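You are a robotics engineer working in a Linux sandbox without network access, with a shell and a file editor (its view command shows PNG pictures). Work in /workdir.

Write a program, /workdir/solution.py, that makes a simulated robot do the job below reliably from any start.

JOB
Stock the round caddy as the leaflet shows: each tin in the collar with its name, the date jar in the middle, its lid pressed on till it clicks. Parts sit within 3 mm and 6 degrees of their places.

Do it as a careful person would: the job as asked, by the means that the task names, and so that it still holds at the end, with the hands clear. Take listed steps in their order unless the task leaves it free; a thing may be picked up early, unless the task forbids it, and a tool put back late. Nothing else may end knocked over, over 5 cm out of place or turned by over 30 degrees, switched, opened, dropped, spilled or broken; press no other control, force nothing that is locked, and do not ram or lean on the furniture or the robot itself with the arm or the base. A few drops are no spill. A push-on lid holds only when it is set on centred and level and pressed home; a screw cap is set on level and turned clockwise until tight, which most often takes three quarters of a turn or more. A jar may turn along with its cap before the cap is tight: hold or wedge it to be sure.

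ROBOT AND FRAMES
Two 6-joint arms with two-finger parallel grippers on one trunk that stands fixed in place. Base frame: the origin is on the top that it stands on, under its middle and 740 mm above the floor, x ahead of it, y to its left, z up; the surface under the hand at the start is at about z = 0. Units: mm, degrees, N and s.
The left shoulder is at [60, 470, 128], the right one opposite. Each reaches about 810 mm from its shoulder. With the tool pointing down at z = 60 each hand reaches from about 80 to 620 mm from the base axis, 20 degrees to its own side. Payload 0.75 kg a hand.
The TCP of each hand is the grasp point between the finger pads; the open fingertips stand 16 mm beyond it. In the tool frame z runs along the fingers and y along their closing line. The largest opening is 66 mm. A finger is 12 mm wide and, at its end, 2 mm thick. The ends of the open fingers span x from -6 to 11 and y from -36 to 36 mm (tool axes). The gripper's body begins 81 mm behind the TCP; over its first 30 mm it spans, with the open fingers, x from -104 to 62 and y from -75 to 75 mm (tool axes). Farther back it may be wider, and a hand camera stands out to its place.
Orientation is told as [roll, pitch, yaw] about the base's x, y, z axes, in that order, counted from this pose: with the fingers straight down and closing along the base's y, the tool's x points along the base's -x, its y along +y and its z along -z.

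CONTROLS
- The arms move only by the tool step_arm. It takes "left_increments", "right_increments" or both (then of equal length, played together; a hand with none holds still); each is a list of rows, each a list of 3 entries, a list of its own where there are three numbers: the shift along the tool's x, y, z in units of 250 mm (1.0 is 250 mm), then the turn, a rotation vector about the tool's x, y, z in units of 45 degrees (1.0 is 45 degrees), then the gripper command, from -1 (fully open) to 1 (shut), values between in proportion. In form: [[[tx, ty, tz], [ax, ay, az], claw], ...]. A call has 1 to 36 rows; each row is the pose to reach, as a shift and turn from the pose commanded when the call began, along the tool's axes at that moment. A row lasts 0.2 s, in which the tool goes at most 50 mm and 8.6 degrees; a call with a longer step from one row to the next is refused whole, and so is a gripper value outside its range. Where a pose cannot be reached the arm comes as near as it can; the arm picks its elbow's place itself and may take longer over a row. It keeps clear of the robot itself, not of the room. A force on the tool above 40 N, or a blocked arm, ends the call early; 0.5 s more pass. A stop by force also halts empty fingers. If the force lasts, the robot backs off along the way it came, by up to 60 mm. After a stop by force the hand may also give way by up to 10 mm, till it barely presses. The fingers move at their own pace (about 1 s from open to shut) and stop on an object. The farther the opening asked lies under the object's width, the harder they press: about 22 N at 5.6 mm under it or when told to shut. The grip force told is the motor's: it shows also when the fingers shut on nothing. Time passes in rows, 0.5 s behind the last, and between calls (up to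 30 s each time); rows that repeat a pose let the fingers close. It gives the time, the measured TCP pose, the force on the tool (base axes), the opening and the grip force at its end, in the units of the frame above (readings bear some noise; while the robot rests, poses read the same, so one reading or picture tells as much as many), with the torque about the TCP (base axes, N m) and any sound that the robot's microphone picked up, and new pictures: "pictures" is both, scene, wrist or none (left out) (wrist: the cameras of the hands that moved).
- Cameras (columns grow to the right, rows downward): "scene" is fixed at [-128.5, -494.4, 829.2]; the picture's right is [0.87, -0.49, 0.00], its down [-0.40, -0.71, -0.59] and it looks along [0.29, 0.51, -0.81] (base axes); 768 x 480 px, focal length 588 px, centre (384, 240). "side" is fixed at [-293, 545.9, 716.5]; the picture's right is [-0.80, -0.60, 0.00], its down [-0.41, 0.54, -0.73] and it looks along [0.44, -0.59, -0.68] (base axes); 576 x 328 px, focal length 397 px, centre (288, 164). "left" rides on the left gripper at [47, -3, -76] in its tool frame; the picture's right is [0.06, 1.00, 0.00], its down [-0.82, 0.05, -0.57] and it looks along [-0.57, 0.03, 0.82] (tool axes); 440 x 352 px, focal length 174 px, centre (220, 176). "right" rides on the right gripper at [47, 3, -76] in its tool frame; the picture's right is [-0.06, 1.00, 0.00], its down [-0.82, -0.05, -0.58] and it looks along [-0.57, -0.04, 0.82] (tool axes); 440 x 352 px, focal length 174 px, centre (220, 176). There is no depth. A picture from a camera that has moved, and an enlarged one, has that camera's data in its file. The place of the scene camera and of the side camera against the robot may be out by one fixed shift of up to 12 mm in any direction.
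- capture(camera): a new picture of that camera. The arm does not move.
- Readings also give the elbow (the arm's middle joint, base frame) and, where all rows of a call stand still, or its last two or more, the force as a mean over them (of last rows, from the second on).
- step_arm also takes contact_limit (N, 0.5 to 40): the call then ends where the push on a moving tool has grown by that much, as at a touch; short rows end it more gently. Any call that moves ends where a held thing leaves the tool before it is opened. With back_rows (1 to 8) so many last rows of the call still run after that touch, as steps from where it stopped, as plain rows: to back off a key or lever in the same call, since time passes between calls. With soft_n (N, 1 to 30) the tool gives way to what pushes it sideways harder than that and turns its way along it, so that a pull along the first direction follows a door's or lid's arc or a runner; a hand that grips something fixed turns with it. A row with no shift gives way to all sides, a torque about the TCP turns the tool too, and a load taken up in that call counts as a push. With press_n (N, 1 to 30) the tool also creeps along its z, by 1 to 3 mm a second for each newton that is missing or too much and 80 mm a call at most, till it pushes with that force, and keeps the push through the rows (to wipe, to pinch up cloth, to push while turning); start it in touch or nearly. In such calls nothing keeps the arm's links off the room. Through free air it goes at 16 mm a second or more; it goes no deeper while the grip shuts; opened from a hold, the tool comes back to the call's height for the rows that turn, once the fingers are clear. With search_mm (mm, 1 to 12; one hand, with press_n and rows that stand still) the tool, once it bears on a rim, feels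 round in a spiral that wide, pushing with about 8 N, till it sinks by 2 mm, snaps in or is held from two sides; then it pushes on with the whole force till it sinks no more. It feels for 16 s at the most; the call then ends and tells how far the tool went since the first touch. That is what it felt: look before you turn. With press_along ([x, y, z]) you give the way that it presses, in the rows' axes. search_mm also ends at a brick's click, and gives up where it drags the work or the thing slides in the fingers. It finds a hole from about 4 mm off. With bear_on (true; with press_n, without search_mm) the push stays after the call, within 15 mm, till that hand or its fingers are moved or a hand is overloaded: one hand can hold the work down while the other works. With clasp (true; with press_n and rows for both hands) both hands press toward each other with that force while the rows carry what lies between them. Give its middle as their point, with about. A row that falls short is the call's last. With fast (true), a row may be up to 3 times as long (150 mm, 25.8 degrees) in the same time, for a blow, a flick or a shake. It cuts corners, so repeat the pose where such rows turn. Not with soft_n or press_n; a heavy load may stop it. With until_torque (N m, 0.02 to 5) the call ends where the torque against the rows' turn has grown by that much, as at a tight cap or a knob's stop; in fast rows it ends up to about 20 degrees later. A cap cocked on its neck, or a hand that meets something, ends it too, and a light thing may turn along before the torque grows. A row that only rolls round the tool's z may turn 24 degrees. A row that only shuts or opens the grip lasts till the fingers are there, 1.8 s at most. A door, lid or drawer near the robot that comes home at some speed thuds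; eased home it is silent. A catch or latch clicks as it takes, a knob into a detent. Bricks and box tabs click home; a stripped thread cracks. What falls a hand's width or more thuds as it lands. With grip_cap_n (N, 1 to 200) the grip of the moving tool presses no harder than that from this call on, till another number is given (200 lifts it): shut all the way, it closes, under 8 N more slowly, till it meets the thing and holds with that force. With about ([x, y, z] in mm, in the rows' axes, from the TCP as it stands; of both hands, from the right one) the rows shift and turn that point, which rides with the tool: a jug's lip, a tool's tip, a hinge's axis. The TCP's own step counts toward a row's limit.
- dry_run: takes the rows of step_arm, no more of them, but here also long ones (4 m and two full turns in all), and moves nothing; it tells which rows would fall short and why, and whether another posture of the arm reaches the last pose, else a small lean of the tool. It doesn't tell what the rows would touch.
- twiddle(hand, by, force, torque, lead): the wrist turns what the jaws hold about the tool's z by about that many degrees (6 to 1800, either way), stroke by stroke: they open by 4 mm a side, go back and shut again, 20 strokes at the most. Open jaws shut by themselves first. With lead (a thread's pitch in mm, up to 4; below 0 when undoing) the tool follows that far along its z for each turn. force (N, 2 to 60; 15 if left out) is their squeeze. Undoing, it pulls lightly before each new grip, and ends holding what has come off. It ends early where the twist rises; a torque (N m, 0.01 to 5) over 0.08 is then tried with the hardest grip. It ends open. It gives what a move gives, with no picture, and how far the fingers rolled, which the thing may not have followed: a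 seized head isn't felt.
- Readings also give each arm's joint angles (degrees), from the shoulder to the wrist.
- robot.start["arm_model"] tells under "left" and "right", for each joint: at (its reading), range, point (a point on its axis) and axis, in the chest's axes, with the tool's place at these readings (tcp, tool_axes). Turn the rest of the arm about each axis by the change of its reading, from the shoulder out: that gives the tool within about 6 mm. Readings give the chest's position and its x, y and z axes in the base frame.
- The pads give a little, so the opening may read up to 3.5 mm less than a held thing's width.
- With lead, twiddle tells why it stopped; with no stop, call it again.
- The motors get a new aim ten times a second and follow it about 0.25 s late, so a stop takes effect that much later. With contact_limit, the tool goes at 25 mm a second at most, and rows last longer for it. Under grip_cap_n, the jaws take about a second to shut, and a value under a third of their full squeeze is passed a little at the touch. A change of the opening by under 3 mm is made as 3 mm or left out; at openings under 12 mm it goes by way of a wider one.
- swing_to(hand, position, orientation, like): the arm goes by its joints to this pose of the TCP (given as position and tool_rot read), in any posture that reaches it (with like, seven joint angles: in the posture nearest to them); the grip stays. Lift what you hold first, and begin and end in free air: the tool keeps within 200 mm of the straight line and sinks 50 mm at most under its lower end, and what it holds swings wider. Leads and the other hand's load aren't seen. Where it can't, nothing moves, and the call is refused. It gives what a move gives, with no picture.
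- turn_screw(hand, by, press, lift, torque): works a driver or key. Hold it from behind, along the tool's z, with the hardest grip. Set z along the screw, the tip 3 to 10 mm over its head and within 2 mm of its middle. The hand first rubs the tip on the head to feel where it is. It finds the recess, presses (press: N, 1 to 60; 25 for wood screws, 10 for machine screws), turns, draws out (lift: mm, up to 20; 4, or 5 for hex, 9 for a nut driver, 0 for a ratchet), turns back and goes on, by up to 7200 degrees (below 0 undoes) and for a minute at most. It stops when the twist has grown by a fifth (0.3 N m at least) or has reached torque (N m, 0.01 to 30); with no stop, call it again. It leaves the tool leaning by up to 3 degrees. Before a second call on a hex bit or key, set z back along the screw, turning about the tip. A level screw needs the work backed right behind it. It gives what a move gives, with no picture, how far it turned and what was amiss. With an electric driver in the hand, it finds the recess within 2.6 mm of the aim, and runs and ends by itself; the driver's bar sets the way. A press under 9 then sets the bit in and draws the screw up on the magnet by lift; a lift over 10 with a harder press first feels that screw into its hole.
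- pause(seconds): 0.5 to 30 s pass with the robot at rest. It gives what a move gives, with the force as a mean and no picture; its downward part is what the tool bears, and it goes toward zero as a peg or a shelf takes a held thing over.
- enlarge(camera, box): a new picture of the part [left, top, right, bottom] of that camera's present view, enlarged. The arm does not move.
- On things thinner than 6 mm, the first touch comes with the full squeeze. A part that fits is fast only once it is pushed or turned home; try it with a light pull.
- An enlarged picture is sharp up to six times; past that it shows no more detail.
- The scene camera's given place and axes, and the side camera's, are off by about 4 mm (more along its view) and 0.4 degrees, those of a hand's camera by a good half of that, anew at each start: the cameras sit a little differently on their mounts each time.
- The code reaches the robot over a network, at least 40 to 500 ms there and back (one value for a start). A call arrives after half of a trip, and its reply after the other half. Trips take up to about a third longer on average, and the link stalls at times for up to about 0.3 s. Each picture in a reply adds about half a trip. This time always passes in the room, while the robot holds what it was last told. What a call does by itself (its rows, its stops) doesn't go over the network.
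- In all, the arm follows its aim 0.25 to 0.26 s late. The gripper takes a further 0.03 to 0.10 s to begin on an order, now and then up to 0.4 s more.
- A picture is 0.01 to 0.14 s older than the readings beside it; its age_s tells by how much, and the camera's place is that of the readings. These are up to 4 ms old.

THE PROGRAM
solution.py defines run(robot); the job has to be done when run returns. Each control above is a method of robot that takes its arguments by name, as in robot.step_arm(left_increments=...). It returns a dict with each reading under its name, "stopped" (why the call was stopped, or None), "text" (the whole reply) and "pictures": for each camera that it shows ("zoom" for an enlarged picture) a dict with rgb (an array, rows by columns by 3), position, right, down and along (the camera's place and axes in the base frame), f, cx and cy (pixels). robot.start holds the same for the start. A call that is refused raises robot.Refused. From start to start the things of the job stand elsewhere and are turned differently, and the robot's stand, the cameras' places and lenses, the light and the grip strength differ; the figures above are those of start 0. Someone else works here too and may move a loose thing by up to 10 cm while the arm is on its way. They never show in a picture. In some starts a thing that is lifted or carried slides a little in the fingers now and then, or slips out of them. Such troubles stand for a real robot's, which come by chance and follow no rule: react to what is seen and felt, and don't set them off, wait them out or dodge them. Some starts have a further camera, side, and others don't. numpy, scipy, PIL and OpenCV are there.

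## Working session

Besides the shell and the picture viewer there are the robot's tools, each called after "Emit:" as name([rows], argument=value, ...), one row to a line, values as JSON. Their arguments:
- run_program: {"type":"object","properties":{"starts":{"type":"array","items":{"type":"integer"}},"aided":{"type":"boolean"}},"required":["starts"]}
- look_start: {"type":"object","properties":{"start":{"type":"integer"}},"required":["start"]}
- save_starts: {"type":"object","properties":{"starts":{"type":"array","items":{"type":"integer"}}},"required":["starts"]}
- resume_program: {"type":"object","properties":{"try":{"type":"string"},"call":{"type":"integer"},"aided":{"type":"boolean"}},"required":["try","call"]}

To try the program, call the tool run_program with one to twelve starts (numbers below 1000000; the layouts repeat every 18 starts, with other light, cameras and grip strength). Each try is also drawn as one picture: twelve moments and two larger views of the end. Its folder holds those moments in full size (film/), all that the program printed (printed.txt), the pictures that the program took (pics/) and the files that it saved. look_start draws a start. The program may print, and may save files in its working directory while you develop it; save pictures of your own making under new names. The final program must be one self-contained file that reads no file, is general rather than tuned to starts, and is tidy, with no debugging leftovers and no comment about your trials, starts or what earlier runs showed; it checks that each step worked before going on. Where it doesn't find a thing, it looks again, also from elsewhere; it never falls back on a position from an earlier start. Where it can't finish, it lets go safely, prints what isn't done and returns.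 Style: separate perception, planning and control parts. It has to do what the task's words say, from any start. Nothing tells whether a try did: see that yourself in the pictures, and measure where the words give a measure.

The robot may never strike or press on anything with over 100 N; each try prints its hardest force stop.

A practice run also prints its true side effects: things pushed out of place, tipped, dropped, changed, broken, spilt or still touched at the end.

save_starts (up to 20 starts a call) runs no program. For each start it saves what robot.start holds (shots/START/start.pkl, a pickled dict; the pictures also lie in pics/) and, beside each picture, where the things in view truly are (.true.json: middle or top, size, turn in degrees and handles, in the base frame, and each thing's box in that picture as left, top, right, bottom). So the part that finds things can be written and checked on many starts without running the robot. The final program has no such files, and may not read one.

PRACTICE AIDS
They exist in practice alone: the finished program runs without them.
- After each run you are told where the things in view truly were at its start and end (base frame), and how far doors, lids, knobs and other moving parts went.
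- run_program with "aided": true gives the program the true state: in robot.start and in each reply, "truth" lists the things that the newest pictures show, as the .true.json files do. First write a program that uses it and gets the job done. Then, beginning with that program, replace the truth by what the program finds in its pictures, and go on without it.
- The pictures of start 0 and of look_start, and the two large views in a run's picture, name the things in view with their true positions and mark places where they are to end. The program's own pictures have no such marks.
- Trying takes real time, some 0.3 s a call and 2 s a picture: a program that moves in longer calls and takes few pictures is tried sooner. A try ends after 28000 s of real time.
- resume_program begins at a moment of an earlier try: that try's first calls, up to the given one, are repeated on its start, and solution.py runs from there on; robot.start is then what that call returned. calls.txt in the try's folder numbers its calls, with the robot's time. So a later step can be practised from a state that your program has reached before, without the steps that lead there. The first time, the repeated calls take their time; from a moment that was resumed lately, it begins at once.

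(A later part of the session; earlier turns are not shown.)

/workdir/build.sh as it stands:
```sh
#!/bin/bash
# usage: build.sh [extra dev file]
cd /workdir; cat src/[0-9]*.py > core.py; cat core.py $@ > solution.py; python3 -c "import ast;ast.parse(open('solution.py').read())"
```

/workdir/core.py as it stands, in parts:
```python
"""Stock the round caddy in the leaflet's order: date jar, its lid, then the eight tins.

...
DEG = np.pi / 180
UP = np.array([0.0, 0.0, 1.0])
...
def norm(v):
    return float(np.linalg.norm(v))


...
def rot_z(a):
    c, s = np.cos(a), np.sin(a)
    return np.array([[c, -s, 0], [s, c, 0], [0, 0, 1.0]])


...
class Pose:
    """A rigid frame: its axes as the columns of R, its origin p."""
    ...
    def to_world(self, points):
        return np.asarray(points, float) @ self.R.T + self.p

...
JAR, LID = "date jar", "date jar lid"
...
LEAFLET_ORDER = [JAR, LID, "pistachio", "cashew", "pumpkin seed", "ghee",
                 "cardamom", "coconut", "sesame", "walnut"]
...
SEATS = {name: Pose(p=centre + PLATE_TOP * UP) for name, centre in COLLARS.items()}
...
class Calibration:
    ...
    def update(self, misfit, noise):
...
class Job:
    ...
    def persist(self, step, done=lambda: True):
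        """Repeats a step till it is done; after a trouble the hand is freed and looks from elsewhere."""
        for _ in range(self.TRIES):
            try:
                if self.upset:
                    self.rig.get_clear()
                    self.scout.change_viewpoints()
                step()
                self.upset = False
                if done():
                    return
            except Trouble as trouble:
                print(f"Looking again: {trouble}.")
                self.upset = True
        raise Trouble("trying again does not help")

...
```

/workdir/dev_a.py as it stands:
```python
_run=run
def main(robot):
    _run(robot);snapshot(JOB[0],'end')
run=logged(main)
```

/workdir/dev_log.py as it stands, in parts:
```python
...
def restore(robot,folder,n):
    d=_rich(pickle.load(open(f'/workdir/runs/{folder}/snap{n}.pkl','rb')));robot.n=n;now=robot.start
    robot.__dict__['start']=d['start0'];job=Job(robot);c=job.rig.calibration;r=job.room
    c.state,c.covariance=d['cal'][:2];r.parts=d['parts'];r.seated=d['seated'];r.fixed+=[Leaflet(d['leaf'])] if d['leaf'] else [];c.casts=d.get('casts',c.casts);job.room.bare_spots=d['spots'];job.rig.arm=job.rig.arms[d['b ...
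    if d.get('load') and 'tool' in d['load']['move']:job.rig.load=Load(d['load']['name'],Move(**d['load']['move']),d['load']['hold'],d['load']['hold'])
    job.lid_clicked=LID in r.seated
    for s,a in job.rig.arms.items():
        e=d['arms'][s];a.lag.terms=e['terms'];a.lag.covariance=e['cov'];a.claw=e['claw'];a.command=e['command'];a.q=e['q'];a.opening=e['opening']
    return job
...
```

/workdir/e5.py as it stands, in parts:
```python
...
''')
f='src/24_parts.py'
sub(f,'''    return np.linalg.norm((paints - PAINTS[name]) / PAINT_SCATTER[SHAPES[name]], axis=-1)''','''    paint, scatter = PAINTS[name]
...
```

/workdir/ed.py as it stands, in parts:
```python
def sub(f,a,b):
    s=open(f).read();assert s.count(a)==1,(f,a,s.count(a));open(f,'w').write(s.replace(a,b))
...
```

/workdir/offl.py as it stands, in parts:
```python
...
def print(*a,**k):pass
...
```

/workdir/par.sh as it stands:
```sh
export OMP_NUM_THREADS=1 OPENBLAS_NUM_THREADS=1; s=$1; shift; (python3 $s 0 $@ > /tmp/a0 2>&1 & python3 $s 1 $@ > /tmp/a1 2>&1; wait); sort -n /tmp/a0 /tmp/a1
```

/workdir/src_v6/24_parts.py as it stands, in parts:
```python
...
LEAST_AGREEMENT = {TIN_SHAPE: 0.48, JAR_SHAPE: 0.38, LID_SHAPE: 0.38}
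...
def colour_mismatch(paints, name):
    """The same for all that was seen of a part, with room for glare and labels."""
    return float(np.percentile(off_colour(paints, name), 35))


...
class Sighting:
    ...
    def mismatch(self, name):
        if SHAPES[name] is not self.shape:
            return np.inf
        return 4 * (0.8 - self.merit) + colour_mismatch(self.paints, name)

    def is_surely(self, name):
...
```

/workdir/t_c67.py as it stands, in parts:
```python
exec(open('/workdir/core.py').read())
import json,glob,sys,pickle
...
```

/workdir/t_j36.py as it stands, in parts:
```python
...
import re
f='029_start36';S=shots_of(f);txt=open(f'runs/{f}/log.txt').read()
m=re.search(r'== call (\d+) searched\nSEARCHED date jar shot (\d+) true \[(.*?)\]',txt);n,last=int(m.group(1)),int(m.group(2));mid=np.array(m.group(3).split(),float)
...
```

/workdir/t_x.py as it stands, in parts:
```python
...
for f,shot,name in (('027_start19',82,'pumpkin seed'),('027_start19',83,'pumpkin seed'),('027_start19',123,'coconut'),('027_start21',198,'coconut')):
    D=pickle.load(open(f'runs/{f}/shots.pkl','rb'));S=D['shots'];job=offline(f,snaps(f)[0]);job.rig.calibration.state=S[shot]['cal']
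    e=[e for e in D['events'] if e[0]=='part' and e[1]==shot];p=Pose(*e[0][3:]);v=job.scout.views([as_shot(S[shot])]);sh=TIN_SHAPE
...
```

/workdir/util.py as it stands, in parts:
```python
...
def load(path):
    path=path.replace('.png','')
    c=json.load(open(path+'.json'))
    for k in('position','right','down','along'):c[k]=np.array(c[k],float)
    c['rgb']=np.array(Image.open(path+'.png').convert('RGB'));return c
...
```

View /workdir/v/a.png

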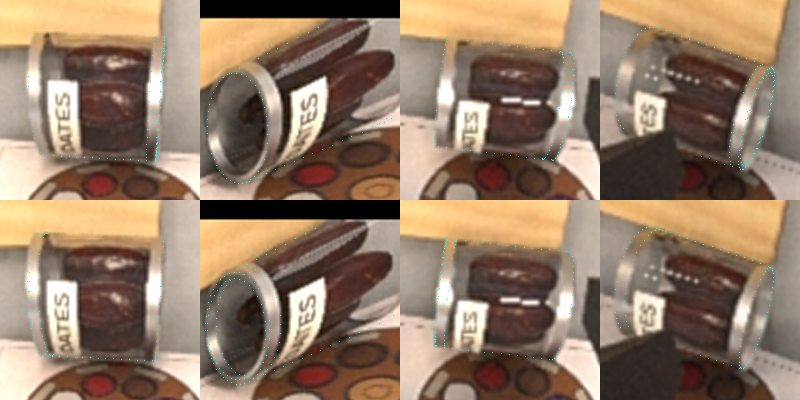

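```bash
cd /workdir; python3 - <<'EOF'
from ed import *
sub('src/24_parts.py','''        return 4 * (0.8 - self.merit) + colour_mismatch(self.paints, name)
''','''        return 4 * (LEAST_AGREEMENT[self.shape] + 0.32 - self.merit) + colour_mismatch(self.paints, name)
''')
EOF
./build.sh; cat t_survey.py | head -20; (time bash par.sh t_survey.py) > /tmp/surv.txt 2>&1; wc -l /tmp/surv.txt; cut -c1-150 /tmp/surv.txt | tail -12
```

```text
from offl import *
_np=name_parts;LASTF=[None]
def name_parts(s,n,e):r=_np(s,n,e);LASTF[0]=r,s;return r
import offl;offl.name_parts=name_parts
for f,n in survey_set()[int(sys.argv[1])::2]:
    if sys.argv[2:] and f[9:] not in sys.argv[2:]:continue
    job,S,views,T=survey_case(f,n);job.room.parts={};t0=time.process_time()
    job.scout.note_parts(views,WORK_CENTRE,TABLE_HALF);t=time.process_time()-t0;o=[];F,al=LASTF[0]
    for n in LEAFLET_ORDER:
        if n not in job.room.parts:o.append(n+':MISSING');continue
        P=job.room.parts[n];e=SHAPES[n].middle(P)-T[n][0];de=P.lean/DEG-T[n][1]
        if norm(e)>8 or abs(de)>4:o.append('%s: e=%s dtilt %.0f (true %d)'%(n,e.round(),de,T[n][1]))
    false=[(x.mismatch(n),n[-3:],x.agreement) for x in al for n in LEAFLET_ORDER if all(norm(x.middle-y.middle)>40 for y in F.values())]
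    say(f[9:],'%.0fs'%t,'worst %.1f %s'%max((x.mismatch(n),n[-3:]) for n,x in F.items()),'false %.1f %s %.2f'%min(false) if false else '','; '.join(o),flush=True)
43 /tmp/surv.txt
58 7s worst 2.0 nut  
59 7s worst 1.5 nut  cardamom: e=[-5.  1.  1.] dtilt -4 (true 19)
60 6s worst 2.1 jar  
61 6s worst 1.8 nut  
62 6s worst 1.7 nut  
63 7s worst 2.1 lid  
64 7s worst 1.5 nut  
65 7s worst 1.7 hee  

real	2m17.902s
user	4m24.379s
sys	0m2.168s
```

```bash
cd /workdir; grep -E "MISSING|false|e=" /tmp/surv.txt | cut -c1-150; ./build.sh dev_log.py dev_a.py; cat > chk.py <<'EOF'
# chk.py PREFIX: end state of logged runs against the seats
import sys,glob,pickle,numpy as np,re,collections
exec(open('/workdir/core.py').read())
for d in sorted(glob.glob('/workdir/runs/'+sys.argv[1]+'*')):
    T={}
    for s in pickle.load(open(d+'/shots.pkl','rb'))['shots']:
        t=s['truth'];t=t['things'] if isinstance(t,dict) else t
        T.update({x['name'].replace(' tin',''):x for x in t or []})
    c=T['round caddy'];P=Pose(rot_z((c['yaw']+90)*DEG),(*c['centre'][:2],0));bad=[];worst=0
    for n in LEAFLET_ORDER:
        e=np.array(T[n]['centre'])-P.to_world(SEATS[n].p*[1,1,0])-{JAR:53,LID:97}.get(n,43)*UP;worst=max(worst,norm(e))
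        if norm(e)>3 or T[n]['tilt']>6 or abs(e[2])>0.5:bad.append(n)
    log=open(d+'/log.txt').read()
    tr=[re.sub(r'the (left|right) arm did not finish its move |stopped in row \d+ \(\w+ hand\): |; the commanded.*','',l[15:])[:48] for l in log.split('\n') if l.startswith('Looking again')]
    print(d[14:],'BAD %s'%bad if bad else 'ok','%.1f'%worst,'offers',log.count('lowered'),'moved',log.count('MOVED'),dict(collections.Counter(tr)) or '')
EOF
python3 chk.py 031 | cut -c1-200 | head -3
```

```text
38 7s worst 2.2 lid  cardamom: e=[-8.  1. -1.] dtilt 0 (true 0)
48 7s worst 2.3 lid  cardamom: e=[-4.  2.  3.] dtilt 10 (true 0)
49 7s worst 2.3 lid  cardamom: e=[-3. -0.  9.] dtilt 0 (true 0)
59 7s worst 1.5 nut  cardamom: e=[-5.  1.  1.] dtilt -4 (true 19)
031_start83 ok 1.0 offers 10 moved 0 {'(out of reach).': 1}
031_start84 ok 1.3 offers 14 moved 0 {'(the held thing left the tool': 1, 'the cardamom is not where it was.': 1}
031_start85 ok 1.9 offers 11 moved 2 {'(the held thing left the tool': 2}
```

Emit:
run_program(starts=[108,126,95,96,97,98,99,100,101,102,103,104], aided=true)

```text
start 108: the program ran to its end; ended at 849 s after 351 calls; force stops 0; side effects: none; picture: runs/032_start108/film.png
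truly, at the start (base frame, mm): round caddy middle [209.0, -1.0, 16.0], turned -89.0 degrees; walnut tin middle [59.0, -209.0, 28.0], turned -58.0 degrees; sesame tin middle [317.0, 193.0, 33.0], turned -33.0 degrees; coconut tin middle [94.0, 336.0, 33.0], turned -124.0 degrees; cardamom tin middle [57.0, -288.0, 28.0], turned 98.0 degrees; ghee tin middle [70.0, 217.0, 31.0], turned -13.0 degrees; pumpkin seed tin middle [151.0, -208.0, 33.0], turned -157.0 degrees; cashew tin middle [261.0, 294.0, 33.0], turned 72.0 degrees; pistachio tin middle [183.0, 362.0, 30.0], turned -23.0 degrees; date jar middle [301.0, -224.0, 43.0], turned -113.0 degrees; date jar lid middle [226.0, -324.0, 28.0], turned 32.0 degrees; leaflet middle [480.0, -75.0, 133.0], turned -92.0 degrees; jar board middle [205.0, -265.0, 5.0], turned -90.0 degrees; tin board middle [205.0, 265.0, 5.0], turned -90.0 degrees
truly, at the end (base frame, mm): round caddy middle [209.0, -1.0, 16.0], turned -89.0 degrees; walnut tin middle [133.0, 29.0, 43.0], turned -108.0 degrees; sesame tin middle [134.0, -33.0, 43.0], turned -11.0 degrees; coconut tin middle [178.0, -78.0, 43.0], turned 131.0 degrees; cardamom tin middle [241.0, -77.0, 43.0], turned 45.0 degrees; ghee tin middle [285.0, -31.0, 43.0], turned 40.0 degrees; pumpkin seed tin middle [284.0, 32.0, 43.0], turned 136.0 degrees; cashew tin middle [239.0, 75.0, 43.0], turned -26.0 degrees; pistachio tin middle [177.0, 74.0, 43.0], turned -55.0 degrees; date jar middle [209.0, -1.0, 53.0], turned -82.0 degrees; date jar lid middle [209.0, -1.0, 97.0], turned 63.0 degrees; tin board middle [205.0, 265.0, 5.0], turned -90.0 degrees; jar board middle [205.0, -265.0, 5.0], turned -90.0 degrees

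start 126: the program ran to its end; ended at 850 s after 358 calls; force stops 0; side effects: none; picture: runs/032_start126/film.png
truly, at the start (base frame, mm): round caddy middle [209.0, -1.0, 16.0], turned -89.0 degrees; walnut tin middle [59.0, -209.0, 28.0], turned -58.0 degrees; sesame tin middle [317.0, 193.0, 33.0], turned -33.0 degrees; coconut tin middle [94.0, 336.0, 33.0], turned -124.0 degrees; cardamom tin middle [57.0, -288.0, 28.0], turned 98.0 degrees; ghee tin middle [70.0, 217.0, 31.0], turned -13.0 degrees; pumpkin seed tin middle [151.0, -208.0, 33.0], turned -156.0 degrees; cashew tin middle [261.0, 294.0, 33.0], turned 72.0 degrees; pistachio tin middle [183.0, 362.0, 30.0], turned -23.0 degrees; date jar middle [301.0, -224.0, 43.0], turned -113.0 degrees; date jar lid middle [226.0, -324.0, 28.0], turned 32.0 degrees; leaflet middle [480.0, -75.0, 133.0], turned -92.0 degrees; jar board middle [205.0, -265.0, 5.0], turned -90.0 degrees; tin board middle [205.0, 265.0, 5.0], turned -90.0 degrees
truly, at the end (base frame, mm): round caddy middle [209.0, -1.0, 16.0], turned -89.0 degrees; walnut tin middle [133.0, 30.0, 43.0], turned -97.0 degrees; sesame tin middle [133.0, -33.0, 43.0], turned -10.0 degrees; coconut tin middle [179.0, -77.0, 43.0], turned 131.0 degrees; cardamom tin middle [241.0, -77.0, 43.0], turned 46.0 degrees; ghee tin middle [285.0, -32.0, 43.0], turned 41.0 degrees; pumpkin seed tin middle [284.0, 30.0, 43.0], turned 136.0 degrees; cashew tin middle [239.0, 76.0, 43.0], turned -25.0 degrees; pistachio tin middle [177.0, 74.0, 43.0], turned -120.0 degrees; date jar middle [209.0, -1.0, 53.0], turned -82.0 degrees; date jar lid middle [209.0, -1.0, 97.0], turned 63.0 degrees; tin board middle [205.0, 265.0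, 5.0], turned -90.0 degrees; jar board middle [205.0, -265.0, 5.0], turned -90.0 degrees

start 95: the program ran to its end; ended at 1025 s after 408 calls; force stops 0; side effects: none; picture: runs/032_start95/film.png
truly, at the start (base frame, mm): round caddy middle [345.0, 49.0, 16.0], turned 94.0 degrees; walnut tin middle [241.0, -167.0, 33.0], turned 28.0 degrees; sesame tin middle [473.0, 269.0, 33.0], turned 44.0 degrees; coconut tin middle [202.0, 374.0, 27.0], turned -33.0 degrees; cardamom tin middle [245.0, -314.0, 29.0], turned -61.0 degrees; ghee tin middle [272.0, 273.0, 33.0], turned -90.0 degrees; pumpkin seed tin middle [346.0, -145.0, 33.0], turned -19.0 degrees; cashew tin middle [382.0, 352.0, 33.0], turned -63.0 degrees; pistachio tin middle [355.0, 273.0, 33.0], turned -90.0 degrees; date jar middle [465.0, -166.0, 43.0], turned 29.0 degrees; date jar lid middle [461.0, -274.0, 28.0], turned 28.0 degrees; jar board middle [355.0, -215.0, 5.0], turned -90.0 degrees; tin board middle [355.0, 315.0, 5.0], turned -90.0 degrees; leaflet middle [623.0, 80.0, 133.0], turned -90.0 degrees
truly, at the end (base frame, mm): round caddy middle [345.0, 49.0, 16.0], turned 94.0 degrees; walnut tin middle [421.0, 23.0, 43.0], turned 46.0 degrees; sesame tin middle [418.0, 86.0, 43.0], turned 51.0 degrees; coconut tin middle [372.0, 127.0, 43.0], turned 26.0 degrees; cardamom tin middle [309.0, 123.0, 43.0], turned -38.0 degrees; ghee tin middle [267.0, 76.0, 43.0], turned -104.0 degrees; pumpkin seed tin middle [272.0, 13.0, 43.0], turned -64.0 degrees; cashew tin middle [318.0, -29.0, 43.0], turned -55.0 degrees; pistachio tin middle [381.0, -25.0, 43.0], turned -145.0 degrees; date jar middle [345.0, 49.0, 53.0], turned 53.0 degrees; date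 jar lid middle [345.0, 49.0, 97.0], turned 70.0 degrees; tin board middle [355.0, 315.0, 5.0], turned -90.0 degrees; jar board middle [355.0, -215.0, 5.0], turned -90.0 degrees

start 96: the program ran to its end; ended at 1285 s after 522 calls; force stops 0; side effects: none; picture: runs/032_start96/film.png
truly, at the start (base frame, mm): round caddy middle [305.0, 0.0, 16.0], turned -90.0 degrees; walnut tin middle [159.0, -209.0, 28.0], turned -59.0 degrees; sesame tin middle [440.0, 206.0, 31.0], turned 150.0 degrees; coconut tin middle [128.0, 336.0, 23.0], turned -38.0 degrees; cardamom tin middle [236.0, -322.0, 33.0], turned 77.0 degrees; ghee tin middle [222.0, 223.0, 33.0], turned -90.0 degrees; pumpkin seed tin middle [315.0, -185.0, 33.0], turned 11.0 degrees; cashew tin middle [417.0, 335.0, 33.0], turned -116.0 degrees; pistachio tin middle [305.0, 223.0, 33.0], turned -90.0 degrees; date jar middle [443.0, -276.0, 40.0], turned -102.0 degrees; date jar lid middle [328.0, -319.0, 28.0], turned 7.0 degrees; jar board middle [305.0, -265.0, 5.0], turned -90.0 degrees; tin board middle [305.0, 265.0, 5.0], turned -90.0 degrees; leaflet middle [586.0, -29.0, 133.0], turned -88.0 degrees
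truly, at the end (base frame, mm): round caddy middle [305.0, 0.0, 16.0], turned -90.0 degrees; walnut tin middle [229.0, 32.0, 43.0], turned -81.0 degrees; sesame tin middle [230.0, -31.0, 43.0], turned 67.0 degrees; coconut tin middle [273.0, -75.0, 43.0], turned 176.0 degrees; cardamom tin middle [336.0, -76.0, 43.0], turned 106.0 degrees; ghee tin middle [380.0, -31.0, 43.0], turned -78.0 degrees; pumpkin seed tin middle [380.0, 32.0, 43.0], turned -125.0 degrees; cashew tin middle [336.0, 76.0, 43.0], turned -78.0 degrees; pistachio tin middle [273.0, 76.0, 43.0], turned -105.0 degrees; date jar middle [304.0, 0.0, 53.0], turned -135.0 degrees; date jar lid middle [304.0, 0.0, 97.0], turned 36.0 degrees; tin board middle [305.0, 265.0, 5.0], turned -90.0 degrees; jar board middle [305.0, -265.0, 5.0], turned -90.0 degrees

start 97: the program ran to its end; ended at 982 s after 350 calls; force stops 0; side effects: none; picture: runs/032_start97/film.png
truly, at the start (base frame, mm): round caddy middle [255.0, 0.0, 16.0], turned -90.0 degrees; walnut tin middle [106.0, -245.0, 28.0], turned -20.0 degrees; sesame tin middle [274.0, 204.0, 33.0], turned -46.0 degrees; coconut tin middle [87.0, 275.0, 23.0], turned -134.0 degrees; cardamom tin middle [179.0, -338.0, 33.0], turned 33.0 degrees; ghee tin middle [179.0, 210.0, 33.0], turned -97.0 degrees; pumpkin seed tin middle [269.0, -326.0, 33.0], turned -25.0 degrees; cashew tin middle [272.0, 321.0, 33.0], turned -97.0 degrees; pistachio tin middle [348.0, 311.0, 33.0], turned 97.0 degrees; date jar middle [246.0, -210.0, 43.0], turned 112.0 degrees; date jar lid middle [366.0, -335.0, 28.0], turned -89.0 degrees; leaflet middle [523.0, -30.0, 133.0], turned -91.0 degrees; jar board middle [253.0, -275.0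, 5.0], turned -88.0 degrees; tin board middle [267.0, 279.0, 5.0], turned -97.0 degrees
truly, at the end (base frame, mm): round caddy middle [255.0, 0.0, 16.0], turned -90.0 degrees; walnut tin middle [179.0, 32.0, 43.0], turned -63.0 degrees; sesame tin middle [178.0, -31.0, 43.0], turned -16.0 degrees; coconut tin middle [223.0, -76.0, 43.0], turned 164.0 degrees; cardamom tin middle [286.0, -76.0, 43.0], turned 56.0 degrees; ghee tin middle [331.0, -31.0, 43.0], turned -79.0 degrees; pumpkin seed tin middle [330.0, 31.0, 43.0], turned -70.0 degrees; cashew tin middle [286.0, 77.0, 43.0], turned 165.0 degrees; pistachio tin middle [223.0, 76.0, 43.0], turned 59.0 degrees; date jar middle [256.0, 1.0, 53.0], turned 127.0 degrees; date jar lid middle [256.0, 1.0, 97.0], turned -44.0 degrees; tin board middle [267.0, 279.0, 5.0], turned -97.0 degrees; jar board middle [253.0, -275.0, 5.0], turned -88.0 degrees

start 98: the program ran to its end; ended at 787 s after 341 calls; force stops 0; side effects: none; picture: runs/032_start98/film.png
truly, at the start (base frame, mm): round caddy middle [314.0, 12.0, 16.0], turned -92.0 degrees; walnut tin middle [158.0, -184.0, 28.0], turned 75.0 degrees; sesame tin middle [396.0, 273.0, 33.0], turned -61.0 degrees; coconut tin middle [208.0, 338.0, 33.0], turned 87.0 degrees; cardamom tin middle [132.0, -303.0, 23.0], turned 97.0 degrees; ghee tin middle [219.0, 235.0, 33.0], turned 81.0 degrees; pumpkin seed tin middle [293.0, -185.0, 33.0], turned 83.0 degrees; cashew tin middle [363.0, 360.0, 33.0], turned -122.0 degrees; pistachio tin middle [298.0, 229.0, 33.0], turned -133.0 degrees; date jar middle [388.0, -225.0, 43.0], turned -90.0 degrees; date jar lid middle [338.0, -322.0, 28.0], turned 112.0 degrees; tin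 board middle [325.0, 287.0, 5.0], turned -96.0 degrees; jar board middle [305.0, -265.0, 5.0], turned -90.0 degrees; leaflet middle [593.0, 40.0, 133.0], turned -90.0 degrees
truly, at the end (base frame, mm): round caddy middle [314.0, 12.0, 16.0], turned -92.0 degrees; walnut tin middle [240.0, 45.0, 43.0], turned 39.0 degrees; sesame tin middle [237.0, -16.0, 43.0], turned -53.0 degrees; coconut tin middle [280.0, -62.0, 43.0], turned 110.0 degrees; cardamom tin middle [343.0, -65.0, 43.0], turned 96.0 degrees; ghee tin middle [389.0, -21.0, 43.0], turned 85.0 degrees; pumpkin seed tin middle [391.0, 41.0, 43.0], turned 136.0 degrees; cashew tin middle [348.0, 86.0, 43.0], turned -77.0 degrees; pistachio tin middle [285.0, 89.0, 43.0], turned -147.0 degrees; date jar middle [315.0, 12.0, 53.0], turned -68.0 degrees; date jar lid middle [315.0, 12.0, 97.0], turned 141.0 degrees; tin board middle [325.0, 287.0, 5.0], turned -96.0 degrees; jar board middle [305.0, -265.0, 5.0], turned -90.0 degrees

start 99: the program ran to its end; ended at 844 s after 335 calls; force stops 0; side effects: none; picture: runs/032_start99/film.png
truly, at the start (base frame, mm): round caddy middle [305.0, 0.0, 16.0], turned -90.0 degrees; walnut tin middle [195.0, -218.0, 33.0], turned 118.0 degrees; sesame tin middle [359.0, 269.0, 33.0], turned -179.0 degrees; coconut tin middle [187.0, 330.0, 33.0], turned 35.0 degrees; cardamom tin middle [245.0, -360.0, 31.0], turned 45.0 degrees; ghee tin middle [195.0, 183.0, 33.0], turned 173.0 degrees; pumpkin seed tin middle [295.0, -245.0, 33.0], turned 26.0 degrees; cashew tin middle [373.0, 349.0, 33.0], turned -34.0 degrees; pistachio tin middle [289.0, 208.0, 33.0], turned -2.0 degrees; date jar middle [408.0, -212.0, 43.0],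 turned -92.0 degrees; date jar lid middle [354.0, -327.0, 28.0], turned -169.0 degrees; leaflet middle [561.0, 2.0, 133.0], turned -90.0 degrees; jar board middle [305.0, -265.0, 5.0], turned -90.0 degrees; tin board middle [305.0, 265.0, 5.0], turned -90.0 degrees
truly, at the end (base frame, mm): round caddy middle [305.0, 0.0, 16.0], turned -90.0 degrees; walnut tin middle [229.0, 31.0, 43.0], turned 134.0 degrees; sesame tin middle [230.0, -32.0, 43.0], turned 159.0 degrees; coconut tin middle [274.0, -76.0, 43.0], turned -18.0 degrees; cardamom tin middle [337.0, -76.0, 43.0], turned 124.0 degrees; ghee tin middle [381.0, -32.0, 43.0], turned -171.0 degrees; pumpkin seed tin middle [381.0, 31.0, 43.0], turned 94.0 degrees; cashew tin middle [336.0, 76.0, 43.0], turned 12.0 degrees; pistachio tin middle [273.0, 75.0, 43.0], turned -9.0 degrees; date jar middle [306.0, 0.0, 53.0], turned -72.0 degrees; date jar lid middle [306.0, 0.0, 97.0], turned -124.0 degrees; jar board middle [305.0, -265.0, 5.0], turned -90.0 degrees; tin board middle [305.0, 265.0, 5.0], turned -90.0 degrees

start 100: the program ran to its end; ended at 836 s after 331 calls; force stops 0; side effects: none; picture: runs/032_start100/film.png
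truly, at the start (base frame, mm): round caddy middle [364.0, 34.0, 16.0], turned -89.0 degrees; walnut tin middle [242.0, -206.0, 33.0], turned 19.0 degrees; sesame tin middle [493.0, 330.0, 29.0], turned -100.0 degrees; coconut tin middle [267.0, 421.0, 30.0], turned 22.0 degrees; cardamom tin middle [204.0, -303.0, 23.0], turned 14.0 degrees; ghee tin middle [209.0, 258.0, 29.0], turned -150.0 degrees; pumpkin seed tin middle [354.0, -192.0, 33.0], turned -134.0 degrees; cashew tin middle [350.0, 274.0, 33.0], turned 121.0 degrees; pistachio tin middle [418.0, 350.0, 33.0], turned 178.0 degrees; date jar middle [459.0, -182.0, 43.0], turned 100.0 degrees; date jar lid middle [459.0, -269.0, 28.0], turned -23.0 degrees; jar board middle [355.0, -215.0, 5.0], turned -90.0 degrees; tin board middle [352.0, 320.0, 5.0], turned -92.0 degrees; leaflet middle [633.0, 45.0, 133.0], turned -90.0 degrees
truly, at the end (base frame, mm): round caddy middle [364.0, 34.0, 16.0], turned -89.0 degrees; walnut tin middle [288.0, 65.0, 43.0], turned 33.0 degrees; sesame tin middle [289.0, 2.0, 43.0], turned -105.0 degrees; coconut tin middle [334.0, -42.0, 43.0], turned -52.0 degrees; cardamom tin middle [396.0, -41.0, 43.0], turned 31.0 degrees; ghee tin middle [440.0, 3.0, 43.0], turned -142.0 degrees; pumpkin seed tin middle [439.0, 66.0, 43.0], turned -90.0 degrees; cashew tin middle [393.0, 110.0, 43.0], turned -179.0 degrees; pistachio tin middle [332.0, 108.0, 43.0], turned 140.0 degrees; date jar middle [363.0, 34.0, 53.0], turned 123.0 degrees; date jar lid middle [363.0, 34.0, 97.0], turned 6.0 degrees; tin board middle [352.0, 320.0, 5.0], turned -92.0 degrees; jar board middle [355.0, -215.0, 5.0], turned -90.0 degrees

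start 101: the program ran to its end; ended at 807 s after 340 calls; force stops 0; side effects: none; picture: runs/032_start101/film.png
truly, at the start (base frame, mm): round caddy middle [305.0, 0.0, 16.0], turned -90.0 degrees; walnut tin middle [209.0, -181.0, 33.0], turned 6.0 degrees; sesame tin middle [383.0, 226.0, 33.0], turned 79.0 degrees; coconut tin middle [213.0, 381.0, 23.0], turned -151.0 degrees; cardamom tin middle [141.0, -327.0, 23.0], turned -122.0 degrees; ghee tin middle [219.0, 221.0, 33.0], turned -94.0 degrees; pumpkin seed tin middle [305.0, -223.0, 33.0], turned -90.0 degrees; cashew tin middle [337.0, 332.0, 33.0], turned -144.0 degrees; pistachio tin middle [296.0, 239.0, 33.0], turned 81.0 degrees; date jar middle [423.0, -189.0, 43.0], turned -179.0 degrees; date jar lid middle [404.0, -291.0, 28.0], turned -126.0 degrees; tin board middle [305.0, 257.0, 5.0], turned -94.0 degrees; leaflet middle [583.0, -21.0, 133.0], turned -88.0 degrees; jar board middle [305.0, -265.0, 5.0], turned -90.0 degrees
truly, at the end (base frame, mm): round caddy middle [305.0, 0.0, 16.0], turned -90.0 degrees; walnut tin middle [230.0, 31.0, 43.0], turned 7.0 degrees; sesame tin middle [230.0, -32.0, 43.0], turned 94.0 degrees; coconut tin middle [273.0, -76.0, 43.0], turned 127.0 degrees; cardamom tin middle [337.0, -76.0, 43.0], turned -105.0 degrees; ghee tin middle [381.0, -31.0, 43.0], turned -148.0 degrees; pumpkin seed tin middle [382.0, 31.0, 43.0], turned -22.0 degrees; cashew tin middle [336.0, 76.0, 43.0], turned -99.0 degrees; pistachio tin middle [274.0, 75.0, 43.0], turned 65.0 degrees; date jar middle [306.0, 0.0, 53.0], turned -157.0 degrees; date jar lid middle [306.0, 0.0, 97.0], turned -96.0 degrees; jar board middle [305.0, -265.0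, 5.0], turned -90.0 degrees; tin board middle [305.0, 257.0, 5.0], turned -94.0 degrees

start 102: the program ran to its end; ended at 841 s after 335 calls; force stops 0; side effects: none; picture: runs/032_start102/film.png
truly, at the start (base frame, mm): round caddy middle [352.0, 160.0, 16.0], turned -92.0 degrees; walnut tin middle [272.0, -61.0, 33.0], turned 105.0 degrees; sesame tin middle [495.0, 382.0, 29.0], turned 150.0 degrees; coconut tin middle [230.0, 538.0, 23.0], turned -144.0 degrees; cardamom tin middle [264.0, -246.0, 23.0], turned 5.0 degrees; ghee tin middle [252.0, 386.0, 33.0], turned -67.0 degrees; pumpkin seed tin middle [359.0, -54.0, 33.0], turned 138.0 degrees; cashew tin middle [369.0, 476.0, 33.0], turned -37.0 degrees; pistachio tin middle [377.0, 386.0, 33.0], turned 5.0 degrees; date jar middle [477.0, -115.0, 43.0], turned 133.0 degrees; date jar lid middle [362.0, -174.0, 28.0], turned -95.0 degrees; jar board middle [355.0, -115.0, 5.0], turned -90.0 degrees; tin board middle [355.0, 415.0, 5.0], turned -90.0 degrees; leaflet middle [640.0, 167.0, 133.0], turned -91.0 degrees
truly, at the end (base frame, mm): round caddy middle [352.0, 160.0, 16.0], turned -92.0 degrees; walnut tin middle [277.0, 194.0, 43.0], turned 75.0 degrees; sesame tin middle [276.0, 131.0, 43.0], turned 108.0 degrees; coconut tin middle [317.0, 86.0, 43.0], turned -144.0 degrees; cardamom tin middle [381.0, 82.0, 43.0], turned 42.0 degrees; ghee tin middle [426.0, 126.0, 43.0], turned -97.0 degrees; pumpkin seed tin middle [429.0, 188.0, 43.0], turned 130.0 degrees; cashew tin middle [385.0, 235.0, 43.0], turned -66.0 degrees; pistachio tin middle [324.0, 237.0, 43.0], turned -25.0 degrees; date jar middle [352.0, 160.0, 53.0], turned -151.0 degrees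; date jar lid middle [352.0, 160.0, 97.0], turned -36.0 degrees; tin board middle [355.0, 415.0, 5.0], turned -90.0 degrees

start 103: the program ran to its end; ended at 752 s after 306 calls; force stops 0; side effects: none; picture: runs/032_start103/film.png
truly, at the start (base frame, mm): round caddy middle [300.0, 115.0, 16.0], turned -85.0 degrees; walnut tin middle [392.0, -85.0, 33.0], turned 176.0 degrees; sesame tin middle [388.0, 323.0, 33.0], turned -90.0 degrees; coconut tin middle [189.0, 406.0, 33.0], turned -175.0 degrees; cardamom tin middle [171.0, -281.0, 23.0], turned 145.0 degrees; ghee tin middle [314.0, 423.0, 33.0], turned -142.0 degrees; pumpkin seed tin middle [314.0, -88.0, 33.0], turned -125.0 degrees; cashew tin middle [428.0, 398.0, 33.0], turned -124.0 degrees; pistachio tin middle [198.0, 322.0, 33.0], turned -9.0 degrees; date jar middle [433.0, -173.0, 43.0], turned 164.0 degrees; date jar lid middle [334.0, -235.0, 28.0], turned 122.0 degrees; leaflet middle [583.0, 61.0, 133.0], turned -90.0 degrees; tin board middle [305.0, 365.0, 5.0], turned -90.0 degrees; jar board middle [317.0, -165.0, 5.0], turned -86.0 degrees
truly, at the end (base frame, mm): round caddy middle [300.0, 115.0, 16.0], turned -85.0 degrees; walnut tin middle [222.0, 140.0, 43.0], turned -161.0 degrees; sesame tin middle [228.0, 78.0, 43.0], turned -90.0 degrees; coconut tin middle [276.0, 37.0, 43.0], turned 88.0 degrees; cardamom tin middle [337.0, 42.0, 43.0], turned 144.0 degrees; ghee tin middle [378.0, 91.0, 43.0], turned 173.0 degrees; pumpkin seed tin middle [373.0, 153.0, 43.0], turned -126.0 degrees; cashew tin middle [325.0, 193.0, 43.0], turned -79.0 degrees; pistachio tin middle [264.0, 188.0, 43.0], turned -17.0 degrees; date jar middle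 [300.0, 115.0, 53.0], turned -169.0 degrees; date jar lid middle [300.0, 115.0, 97.0], turned 174.0 degrees; tin board middle [305.0, 365.0, 5.0], turned -90.0 degrees; jar board middle [317.0, -165.0, 5.0], turned -86.0 degrees

start 104: the program ran to its end; ended at 1060 s after 443 calls; force stops 0; side effects: none; picture: runs/032_start104/film.png
truly, at the start (base frame, mm): round caddy middle [343.0, 160.0, 16.0], turned -84.0 degrees; walnut tin middle [285.0, -60.0, 33.0], turned -91.0 degrees; sesame tin middle [466.0, 374.0, 33.0], turned -108.0 degrees; coconut tin middle [209.0, 407.0, 28.0], turned 122.0 degrees; cardamom tin middle [265.0, -252.0, 23.0], turned -53.0 degrees; ghee tin middle [462.0, 456.0, 33.0], turned -60.0 degrees; pumpkin seed tin middle [479.0, -171.0, 33.0], turned -163.0 degrees; cashew tin middle [343.0, 475.0, 33.0], turned 127.0 degrees; pistachio tin middle [393.0, 378.0, 33.0], turned -8.0 degrees; date jar middle [451.0, -65.0, 43.0], turned -91.0 degrees; date jar lid middle [369.0, -169.0, 28.0], turned -66.0 degrees; jar board middle [368.0, -104.0, 5.0], turned -91.0 degrees; tin board middle [355.0, 415.0, 5.0], turned -90.0 degrees; leaflet middle [633.0, 165.0, 133.0], turned -91.0 degrees
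truly, at the end (base frame, mm): round caddy middle [343.0, 160.0, 16.0], turned -84.0 degrees; walnut tin middle [264.0, 184.0, 43.0], turned -129.0 degrees; sesame tin middle [270.0, 122.0, 43.0], turned -108.0 degrees; coconut tin middle [319.0, 81.0, 43.0], turned 122.0 degrees; cardamom tin middle [382.0, 88.0, 43.0], turned -16.0 degrees; ghee tin middle [421.0, 135.0, 43.0], turned -106.0 degrees; pumpkin seed tin middle [415.0, 199.0, 43.0], turned -72.0 degrees; cashew tin middle [366.0, 238.0, 43.0], turned 157.0 degrees; pistachio tin middle [303.0, 232.0, 43.0], turned -38.0 degrees; date jar middle [343.0, 160.0, 53.0], turned -83.0 degrees; date jar lid middle [343.0, 160.0, 97.0], turned -5.0 degrees; tin board middle [355.0, 415.0, 5.0], turned -90.0 degrees
```

```bash
cd /workdir; cp -r src src_v7; python3 chk.py 032 | cut -c1-260
```

```text
032_start100 ok 1.4 offers 11 moved 0 
032_start101 ok 1.3 offers 10 moved 0 {'the cardamom is not where it was.': 1}
032_start102 ok 1.2 offers 12 moved 0 
032_start103 ok 1.9 offers 10 moved 0 
032_start104 ok 1.8 offers 16 moved 0 
032_start108 ok 1.2 offers 11 moved 0 
032_start126 ok 1.7 offers 10 moved 0 {'the pistachio is not where it was.': 1}
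032_start95 ok 1.8 offers 11 moved 0 {'(the held thing left the tool': 1, 'the cardamom is not where it was.': 1}
032_start96 ok 1.0 offers 14 moved 9 {'the date jar is not where it was.': 1, 'the ghee does not sit between the fingers.': 2, '(the held thing left the tool': 1}
032_start97 ok 1.4 offers 10 moved 0 
032_start98 ok 1.2 offers 10 moved 0 
032_start99 ok 1.0 offers 10 moved 0 {'the date jar is not where it was.': 1}
```

```bash
cd /workdir; ls; cat build.sh; diff -rq src src_v7; ls -d runs/* 2>/dev/null | tail -15
```

```text
__pycache__
an1.py
an2.py
ba.pkl
ba.py
build.sh
cal.py
chk.py
cols.pkl
cols3.pkl
cols5.pkl
core.py
crop.py
dev_a.py
dev_b.py
dev_c.py
dev_drop.py
dev_e.py
dev_f.py
dev_log.py
dev_log_v1.py
dev_step.py
dev_survey.py
e1.py
e2.py
e3.py
e4.py
e5.py
e6.py
e7.py
ed.py
kin0.py
lib0.py
lint.py
mkset.py
mont.py
offl.py
par.sh
parts.pkl
pics
runs
set.pkl
shots
show.py
solution.py
solution_v6.py
src
src_v1
src_v2
src_v3
src_v4
src_v5
src_v6
src_v7
start0
story.sh
summ.sh
sv.py
t_audit.py
t_bias.py
t_c66.py
t_c67.py
t_caddy.py
t_col.py
t_col2.py
t_col3.py
t_col4.py
t_col5.py
t_col6.py
t_col7.py
t_conf.py
t_conf2.py
t_drop.py
t_drop2.py
t_drop3.py
t_drop4.py
t_end.py
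t_fall.py
t_false.py
t_find.py
t_fit.py
t_fit2.py
t_guard.py
t_guard2.py
t_hand.py
t_hand2.py
t_hand3.py
t_hand4.py
t_hand5.py
t_hand6.py
t_insp.py
t_j36.py
t_leaf.py
t_lid.py
t_lid2.py
t_plan.py
t_pole.py
t_right.py
t_rings.py
t_route.py
t_route2.py
t_seat.py
t_seat2.py
t_seed.py
t_seed2.py
t_seed3.py
t_slide.py
t_stiff.py
t_survey.py
t_v.py
t_w94.py
t_w94b.py
t_x.py
t_zoom.py
t_zoom2.py
td.sh
util.py
v
#!/bin/bash
# usage: build.sh [extra dev file]
cd /workdir; cat src/[0-9]*.py > core.py; cat core.py $@ > solution.py; python3 -c "import ast;ast.parse(open('solution.py').read())"
runs/031_start92
runs/031_start93
runs/031_start94
runs/032_start100
runs/032_start101
runs/032_start102
runs/032_start103
runs/032_start104
runs/032_start108
runs/032_start126
runs/032_start95
runs/032_start96
runs/032_start97
runs/032_start98
runs/032_start99
```

```bash
cd /workdir; cat runs/032_start96/printed.txt | cut -c1-220 | head -150; wc -l src/*.py
```

```text
   173 src/00_head.py
   197 src/10_things.py
   194 src/20_view.py
    61 src/22_caddy.py
   347 src/24_parts.py
   153 src/30_kin.py
   310 src/34_plan.py
   168 src/40_arm.py
   101 src/50_rig.py
   221 src/52_scout.py
   222 src/54_job.py
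  2147 total
```

```bash
cd /workdir; cat story.sh; cat chk.py; cat dev_log.py | head -120
```

```text
# story.sh RUN [name]: what happened after each drop
awk -v only="$2" '/^== call/&&!/recover|searched/{cur=$0;sub(/^== call [0-9]+ /,"",cur);on=0} /DROPPED|Looking again/{on=(only==""||index(cur,only))} on' runs/$1/log.txt | grep -E "DROPPED|Looking again|SEARCHED|  plan|GAVE|STUCK|confirmed|lowered|SEAT|MOVED" | sed 's/Looking again:/!!/; s/  */ /g; s/ did not finish its move//' | cut -c1-${3:-130} | uniq -c | sed 's/^ *1 //'
# chk.py PREFIX: end state of logged runs against the seats
import sys,glob,pickle,numpy as np,re,collections
exec(open('/workdir/core.py').read())
for d in sorted(glob.glob('/workdir/runs/'+sys.argv[1]+'*')):
    T={}
    for s in pickle.load(open(d+'/shots.pkl','rb'))['shots']:
        t=s['truth'];t=t['things'] if isinstance(t,dict) else t
        T.update({x['name'].replace(' tin',''):x for x in t or []})
    c=T['round caddy'];P=Pose(rot_z((c['yaw']+90)*DEG),(*c['centre'][:2],0));bad=[];worst=0
    for n in LEAFLET_ORDER:
        e=np.array(T[n]['centre'])-P.to_world(SEATS[n].p*[1,1,0])-{JAR:53,LID:97}.get(n,43)*UP;worst=max(worst,norm(e))
        if norm(e)>3 or T[n]['tilt']>6 or abs(e[2])>0.5:bad.append(n)
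    log=open(d+'/log.txt').read()
    tr=[re.sub(r'the (left|right) arm did not finish its move |stopped in row \d+ \(\w+ hand\): |; the commanded.*','',l[15:])[:48] for l in log.split('\n') if l.startswith('Looking again')]
    print(d[14:],'BAD %s'%bad if bad else 'ok','%.1f'%worst,'offers',log.count('lowered'),'moved',log.count('MOVED'),dict(collections.Counter(tr)) or '')


# ---------------- dev only ----------------
import pickle,sys,time,traceback
np.set_printoptions(precision=1,suppress=True,linewidth=200)
SHOTS=[];EVENTS=[]
def tilt(p):return angle_between(p.axis,UP)/DEG
def _wrap(obj,name,after):
    f=getattr(obj,name) if not isinstance(obj,dict) else obj[name]
    def g(*a,**k):
        r=f(*a,**k);after(r,*a,**k);return r
    if isinstance(obj,dict):obj[name]=g
    else:setattr(obj,name,g)
def _shot(r,arm):
    SHOTS.append(dict(side=r.side,q=r.q,opening=r.opening,picture=r.picture,cal=arm.calibration.state.copy(),truth=arm.reply.get('truth'),clock=arm.reply['clock']))
    x=TRUE.get(str(HELD[0])+' tin') or TRUE.get(HELD[0])
    print('      shot',len(SHOTS)-1,arm.side,'t=%.0f'%arm.reply['clock'],arm.pose.p,'open %.1f'%arm.opening,'true',x and (x['centre'],x['yaw'],x['tilt']))
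_wrap(Arm,'shoot',_shot)
def _ev(kind,name,pose):EVENTS.append((kind,len(SHOTS)-1,name,pose.R,pose.p))
def _hand(r,view,shape,hold,down):
    print('        in hand %.2f'%r.agreement,r.pose.p,np.arcsin(r.pose.axis[:2])/DEG);_ev('hand',shape.height,r.pose)
_wrap(globals(),'find_in_hand',_hand)
def _plan(r,pl,name):
    room=pl.room
    if r:print('  plan',name,r.side,'%.1f'%r.cost,'tilt %.0f'%(np.arctan2(r.hold.inverse().axis[0],-r.hold.inverse().axis[2])/DEG),'final' if r.final else (r.target.p,r.target.axis),'from',room.parts[name].p,'%.0f'%tilt(room.parts[name]))
_wrap(Planner,'plan_move',_plan)
def _parts(r,*a):
    print('        parts',' '.join('%s %s %.0f (%.2f %.1f)'%(n,p.pose.p,tilt(p.pose),p.agreement,p.mismatch(n)) for n,p in r.items()))
    for n,p in r.items():_ev('part',SHAPES[n].height,p.pose)
_wrap(globals(),'name_parts',_parts)
def _learn(r,cal,shot,camera,fit):
    e=fit.pose.minus(cal.caddy());print('        caddy %.2f n=%d'%(fit.support,fit.count),e[3:],e[:3]/DEG,'at',cal.caddy().p[:2],'%.1f'%(cal.caddy().yaw/DEG));_ev('caddy',0,camera.inverse()@fit.pose)
_wrap(Calibration,'learn',_learn)
TRUE={};HELD=[None]
def _take(r,arm,reply):
    t=reply.get('truth');t=t['things'] if isinstance(t,dict) else t
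    for x in t or []:
        o=TRUE.get(x['name']);TRUE[x['name']]=x
        if o and x['name'].replace(' tin','')!=HELD[0] and (norm(np.subtract(o['centre'],x['centre']))>3.5 or abs(o['tilt']-x['tilt'])>4):print('      MOVED',x['name'],o['centre'],o['yaw'],o['tilt'],'->',x['centre'],x['yaw'],x['tilt'])
_wrap(Arm,'take_in',_take)
def _straight(r,arm,goal,step_mm=8,free=True):
    e=arm.pose.minus(goal);print('          straight',goal.p,'err',e[3:],e[:3]/DEG,'F',arm.reply[arm.side+'_force'])
_wrap(Arm,'move_straight',_straight)
def logged(main):
    def run(robot):
        out=sys.stdout;sys.stdout=open('log.txt','w',buffering=1);t0=time.process_time()
        robot=Counted(robot)
        try: main(robot)
        except Exception: traceback.print_exc(file=sys.stdout);print(traceback.format_exc()[-300:],file=out)
        print('cpu',time.process_time()-t0)
        pickle.dump(dict(start=robot.start,shots=SHOTS,events=EVENTS,trace=TRACE),open('shots.pkl','wb'))
    return run
class Counted:
    def __init__(s,robot,n=0):s.__dict__.update(_r=robot,n=n)
    def __getattr__(s,k):
        v=getattr(s._r,k)
        if not callable(v) or k=='Refused':return v
        def f(*a,**kw):
            s.n+=1;r=v(*a,**kw)
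            extra=[l for l in r.get('text','').split('\n') if l and not l.startswith(('left_','right_','chest','clock','truth','left joints','right joints'))]
            if extra and k!='dry_run':print('      TEXT',s.n,[e[:200] for e in extra])
            return r
        return f
def _plain(o):
    if isinstance(o,Pose):return ('Pose',o.R,o.p)
    if isinstance(o,dict):return {k:_plain(v) for k,v in o.items()}
    return o
def _rich(o):
    if isinstance(o,tuple) and len(o)==3 and isinstance(o[0],str):return Pose(o[1],o[2])
    if isinstance(o,dict):return {k:_rich(v) for k,v in o.items()}
    return o
def snapshot(job,tag):
    c=job.rig.calibration;r=job.room
    d=dict(start0=getattr(job,'start0',job.rig.robot.start),cal=(c.state,c.covariance,None),parts=r.parts,seated=r.seated,leaf=next((x.pose for x in r.fixed if isinstance(x,Leaflet)),None),casts=c.casts,spots=job.room.bare_spots,busy=job.rig.arm.side,load=job.rig.load and dict(name=job.rig.load.name,hold=job.rig.load.hold,move=dict(vars(job.rig.load.move))),
      arms={s:dict(terms=a.lag.terms,cov=a.lag.covariance,claw=a.claw,command=a.command,q=a.q,opening=a.opening) for s,a in job.rig.arms.items()})
    pickle.dump(_plain(d),open(f'snap{job.rig.robot.n}.pkl','wb'));print('== call',job.rig.robot.n,tag)
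def restore(robot,folder,n):
    d=_rich(pickle.load(open(f'/workdir/runs/{folder}/snap{n}.pkl','rb')));robot.n=n;now=robot.start
    robot.__dict__['start']=d['start0'];job=Job(robot);c=job.rig.calibration;r=job.room
    c.state,c.covariance=d['cal'][:2];r.parts=d['parts'];r.seated=d['seated'];r.fixed+=[Leaflet(d['leaf'])] if d['leaf'] else [];c.casts=d.get('casts',c.casts);job.room.bare_spots=d['spots'];job.rig.arm=job.rig.arms[d['busy']]
    if d.get('load') and 'tool' in d['load']['move']:job.rig.load=Load(d['load']['name'],Move(**d['load']['move']),d['load']['hold'],d['load']['hold'])
    job.lid_clicked=LID in r.seated
    for s,a in job.rig.arms.items():
        e=d['arms'][s];a.lag.terms=e['terms'];a.lag.covariance=e['cov'];a.claw=e['claw'];a.command=e['command'];a.q=e['q'];a.opening=e['opening']
    return job
_stock=Job.stock
def _stock2(job,name):HELD[0]=name;snapshot(job,name);return _stock(job,name)
Job.stock=_stock2
TRACE=[]
def _trace(r,arm,commands,**k):
    TRACE.append(dict(side=arm.side,cmd=arm.chain.inverse(arm.command),q=arm.q,F=np.array(arm.reply[arm.side+'_force']),T=np.array(arm.reply[arm.side+'_ft_torque']),n=len(commands)))
_wrap(Arm,'play',_trace)

_init=Job.__init__
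def _init2(job,robot):JOB[:]=[job];_init(job,robot)
Job.__init__=_init2;JOB=[]
_clear=Rig.get_clear
def _clear2(rig):snapshot(JOB[0],'recover');return _clear(rig)
Rig.get_clear=_clear2
def _lower(r,job,t):print('   lowered',(job.rig.arm.pose@job.rig.load.hold).p-t.p)
_wrap(Job,'lower_onto',_lower)
_press=Arm.press
def _press2(arm,*a):
    n=len(TRACE);_press(arm,*a);print('   PRESS',arm.sounds,[t['F'].round().tolist() for t in TRACE[n:]])
Arm.press=_press2

def _sees(f,sc,name,shots,seat,least=0):print('   SEAT',name,bool(f),f and ('%.2f %.1f %.1f'%(f.agreement,f.mismatch(name),tilt(f.pose)),f.shape.top(f.pose)-f.shape.top(seat)))
_wrap(Scout,'sight_seated',_sees);LAST=[None]
_wrap(globals(),'sight_again',lambda r,*a,**k:LAST.__setitem__(0,r))
def _conf(r,sc,name,doubt):
    p=sc.room.parts[name];print('        confirmed',name,p.p,'%.0f'%tilt(p),'%.2f %.1f'%(LAST[0].agreement,LAST[0].mismatch(name)));_ev('part',SHAPES[name].height,p)
_wrap(Scout,'confirm',_conf)
_follow=Arm.follow
def _follow2(arm,path,free=True):
    try:_follow(arm,path,free)
    finally:
        e=path[-1].p-arm.pose.p
        if free and norm(e*[1,1,.6])>5:print('      MISS',e)
Arm.follow=_follow2
def _route(r,chain,solids,start,goal,body,loaded):
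```

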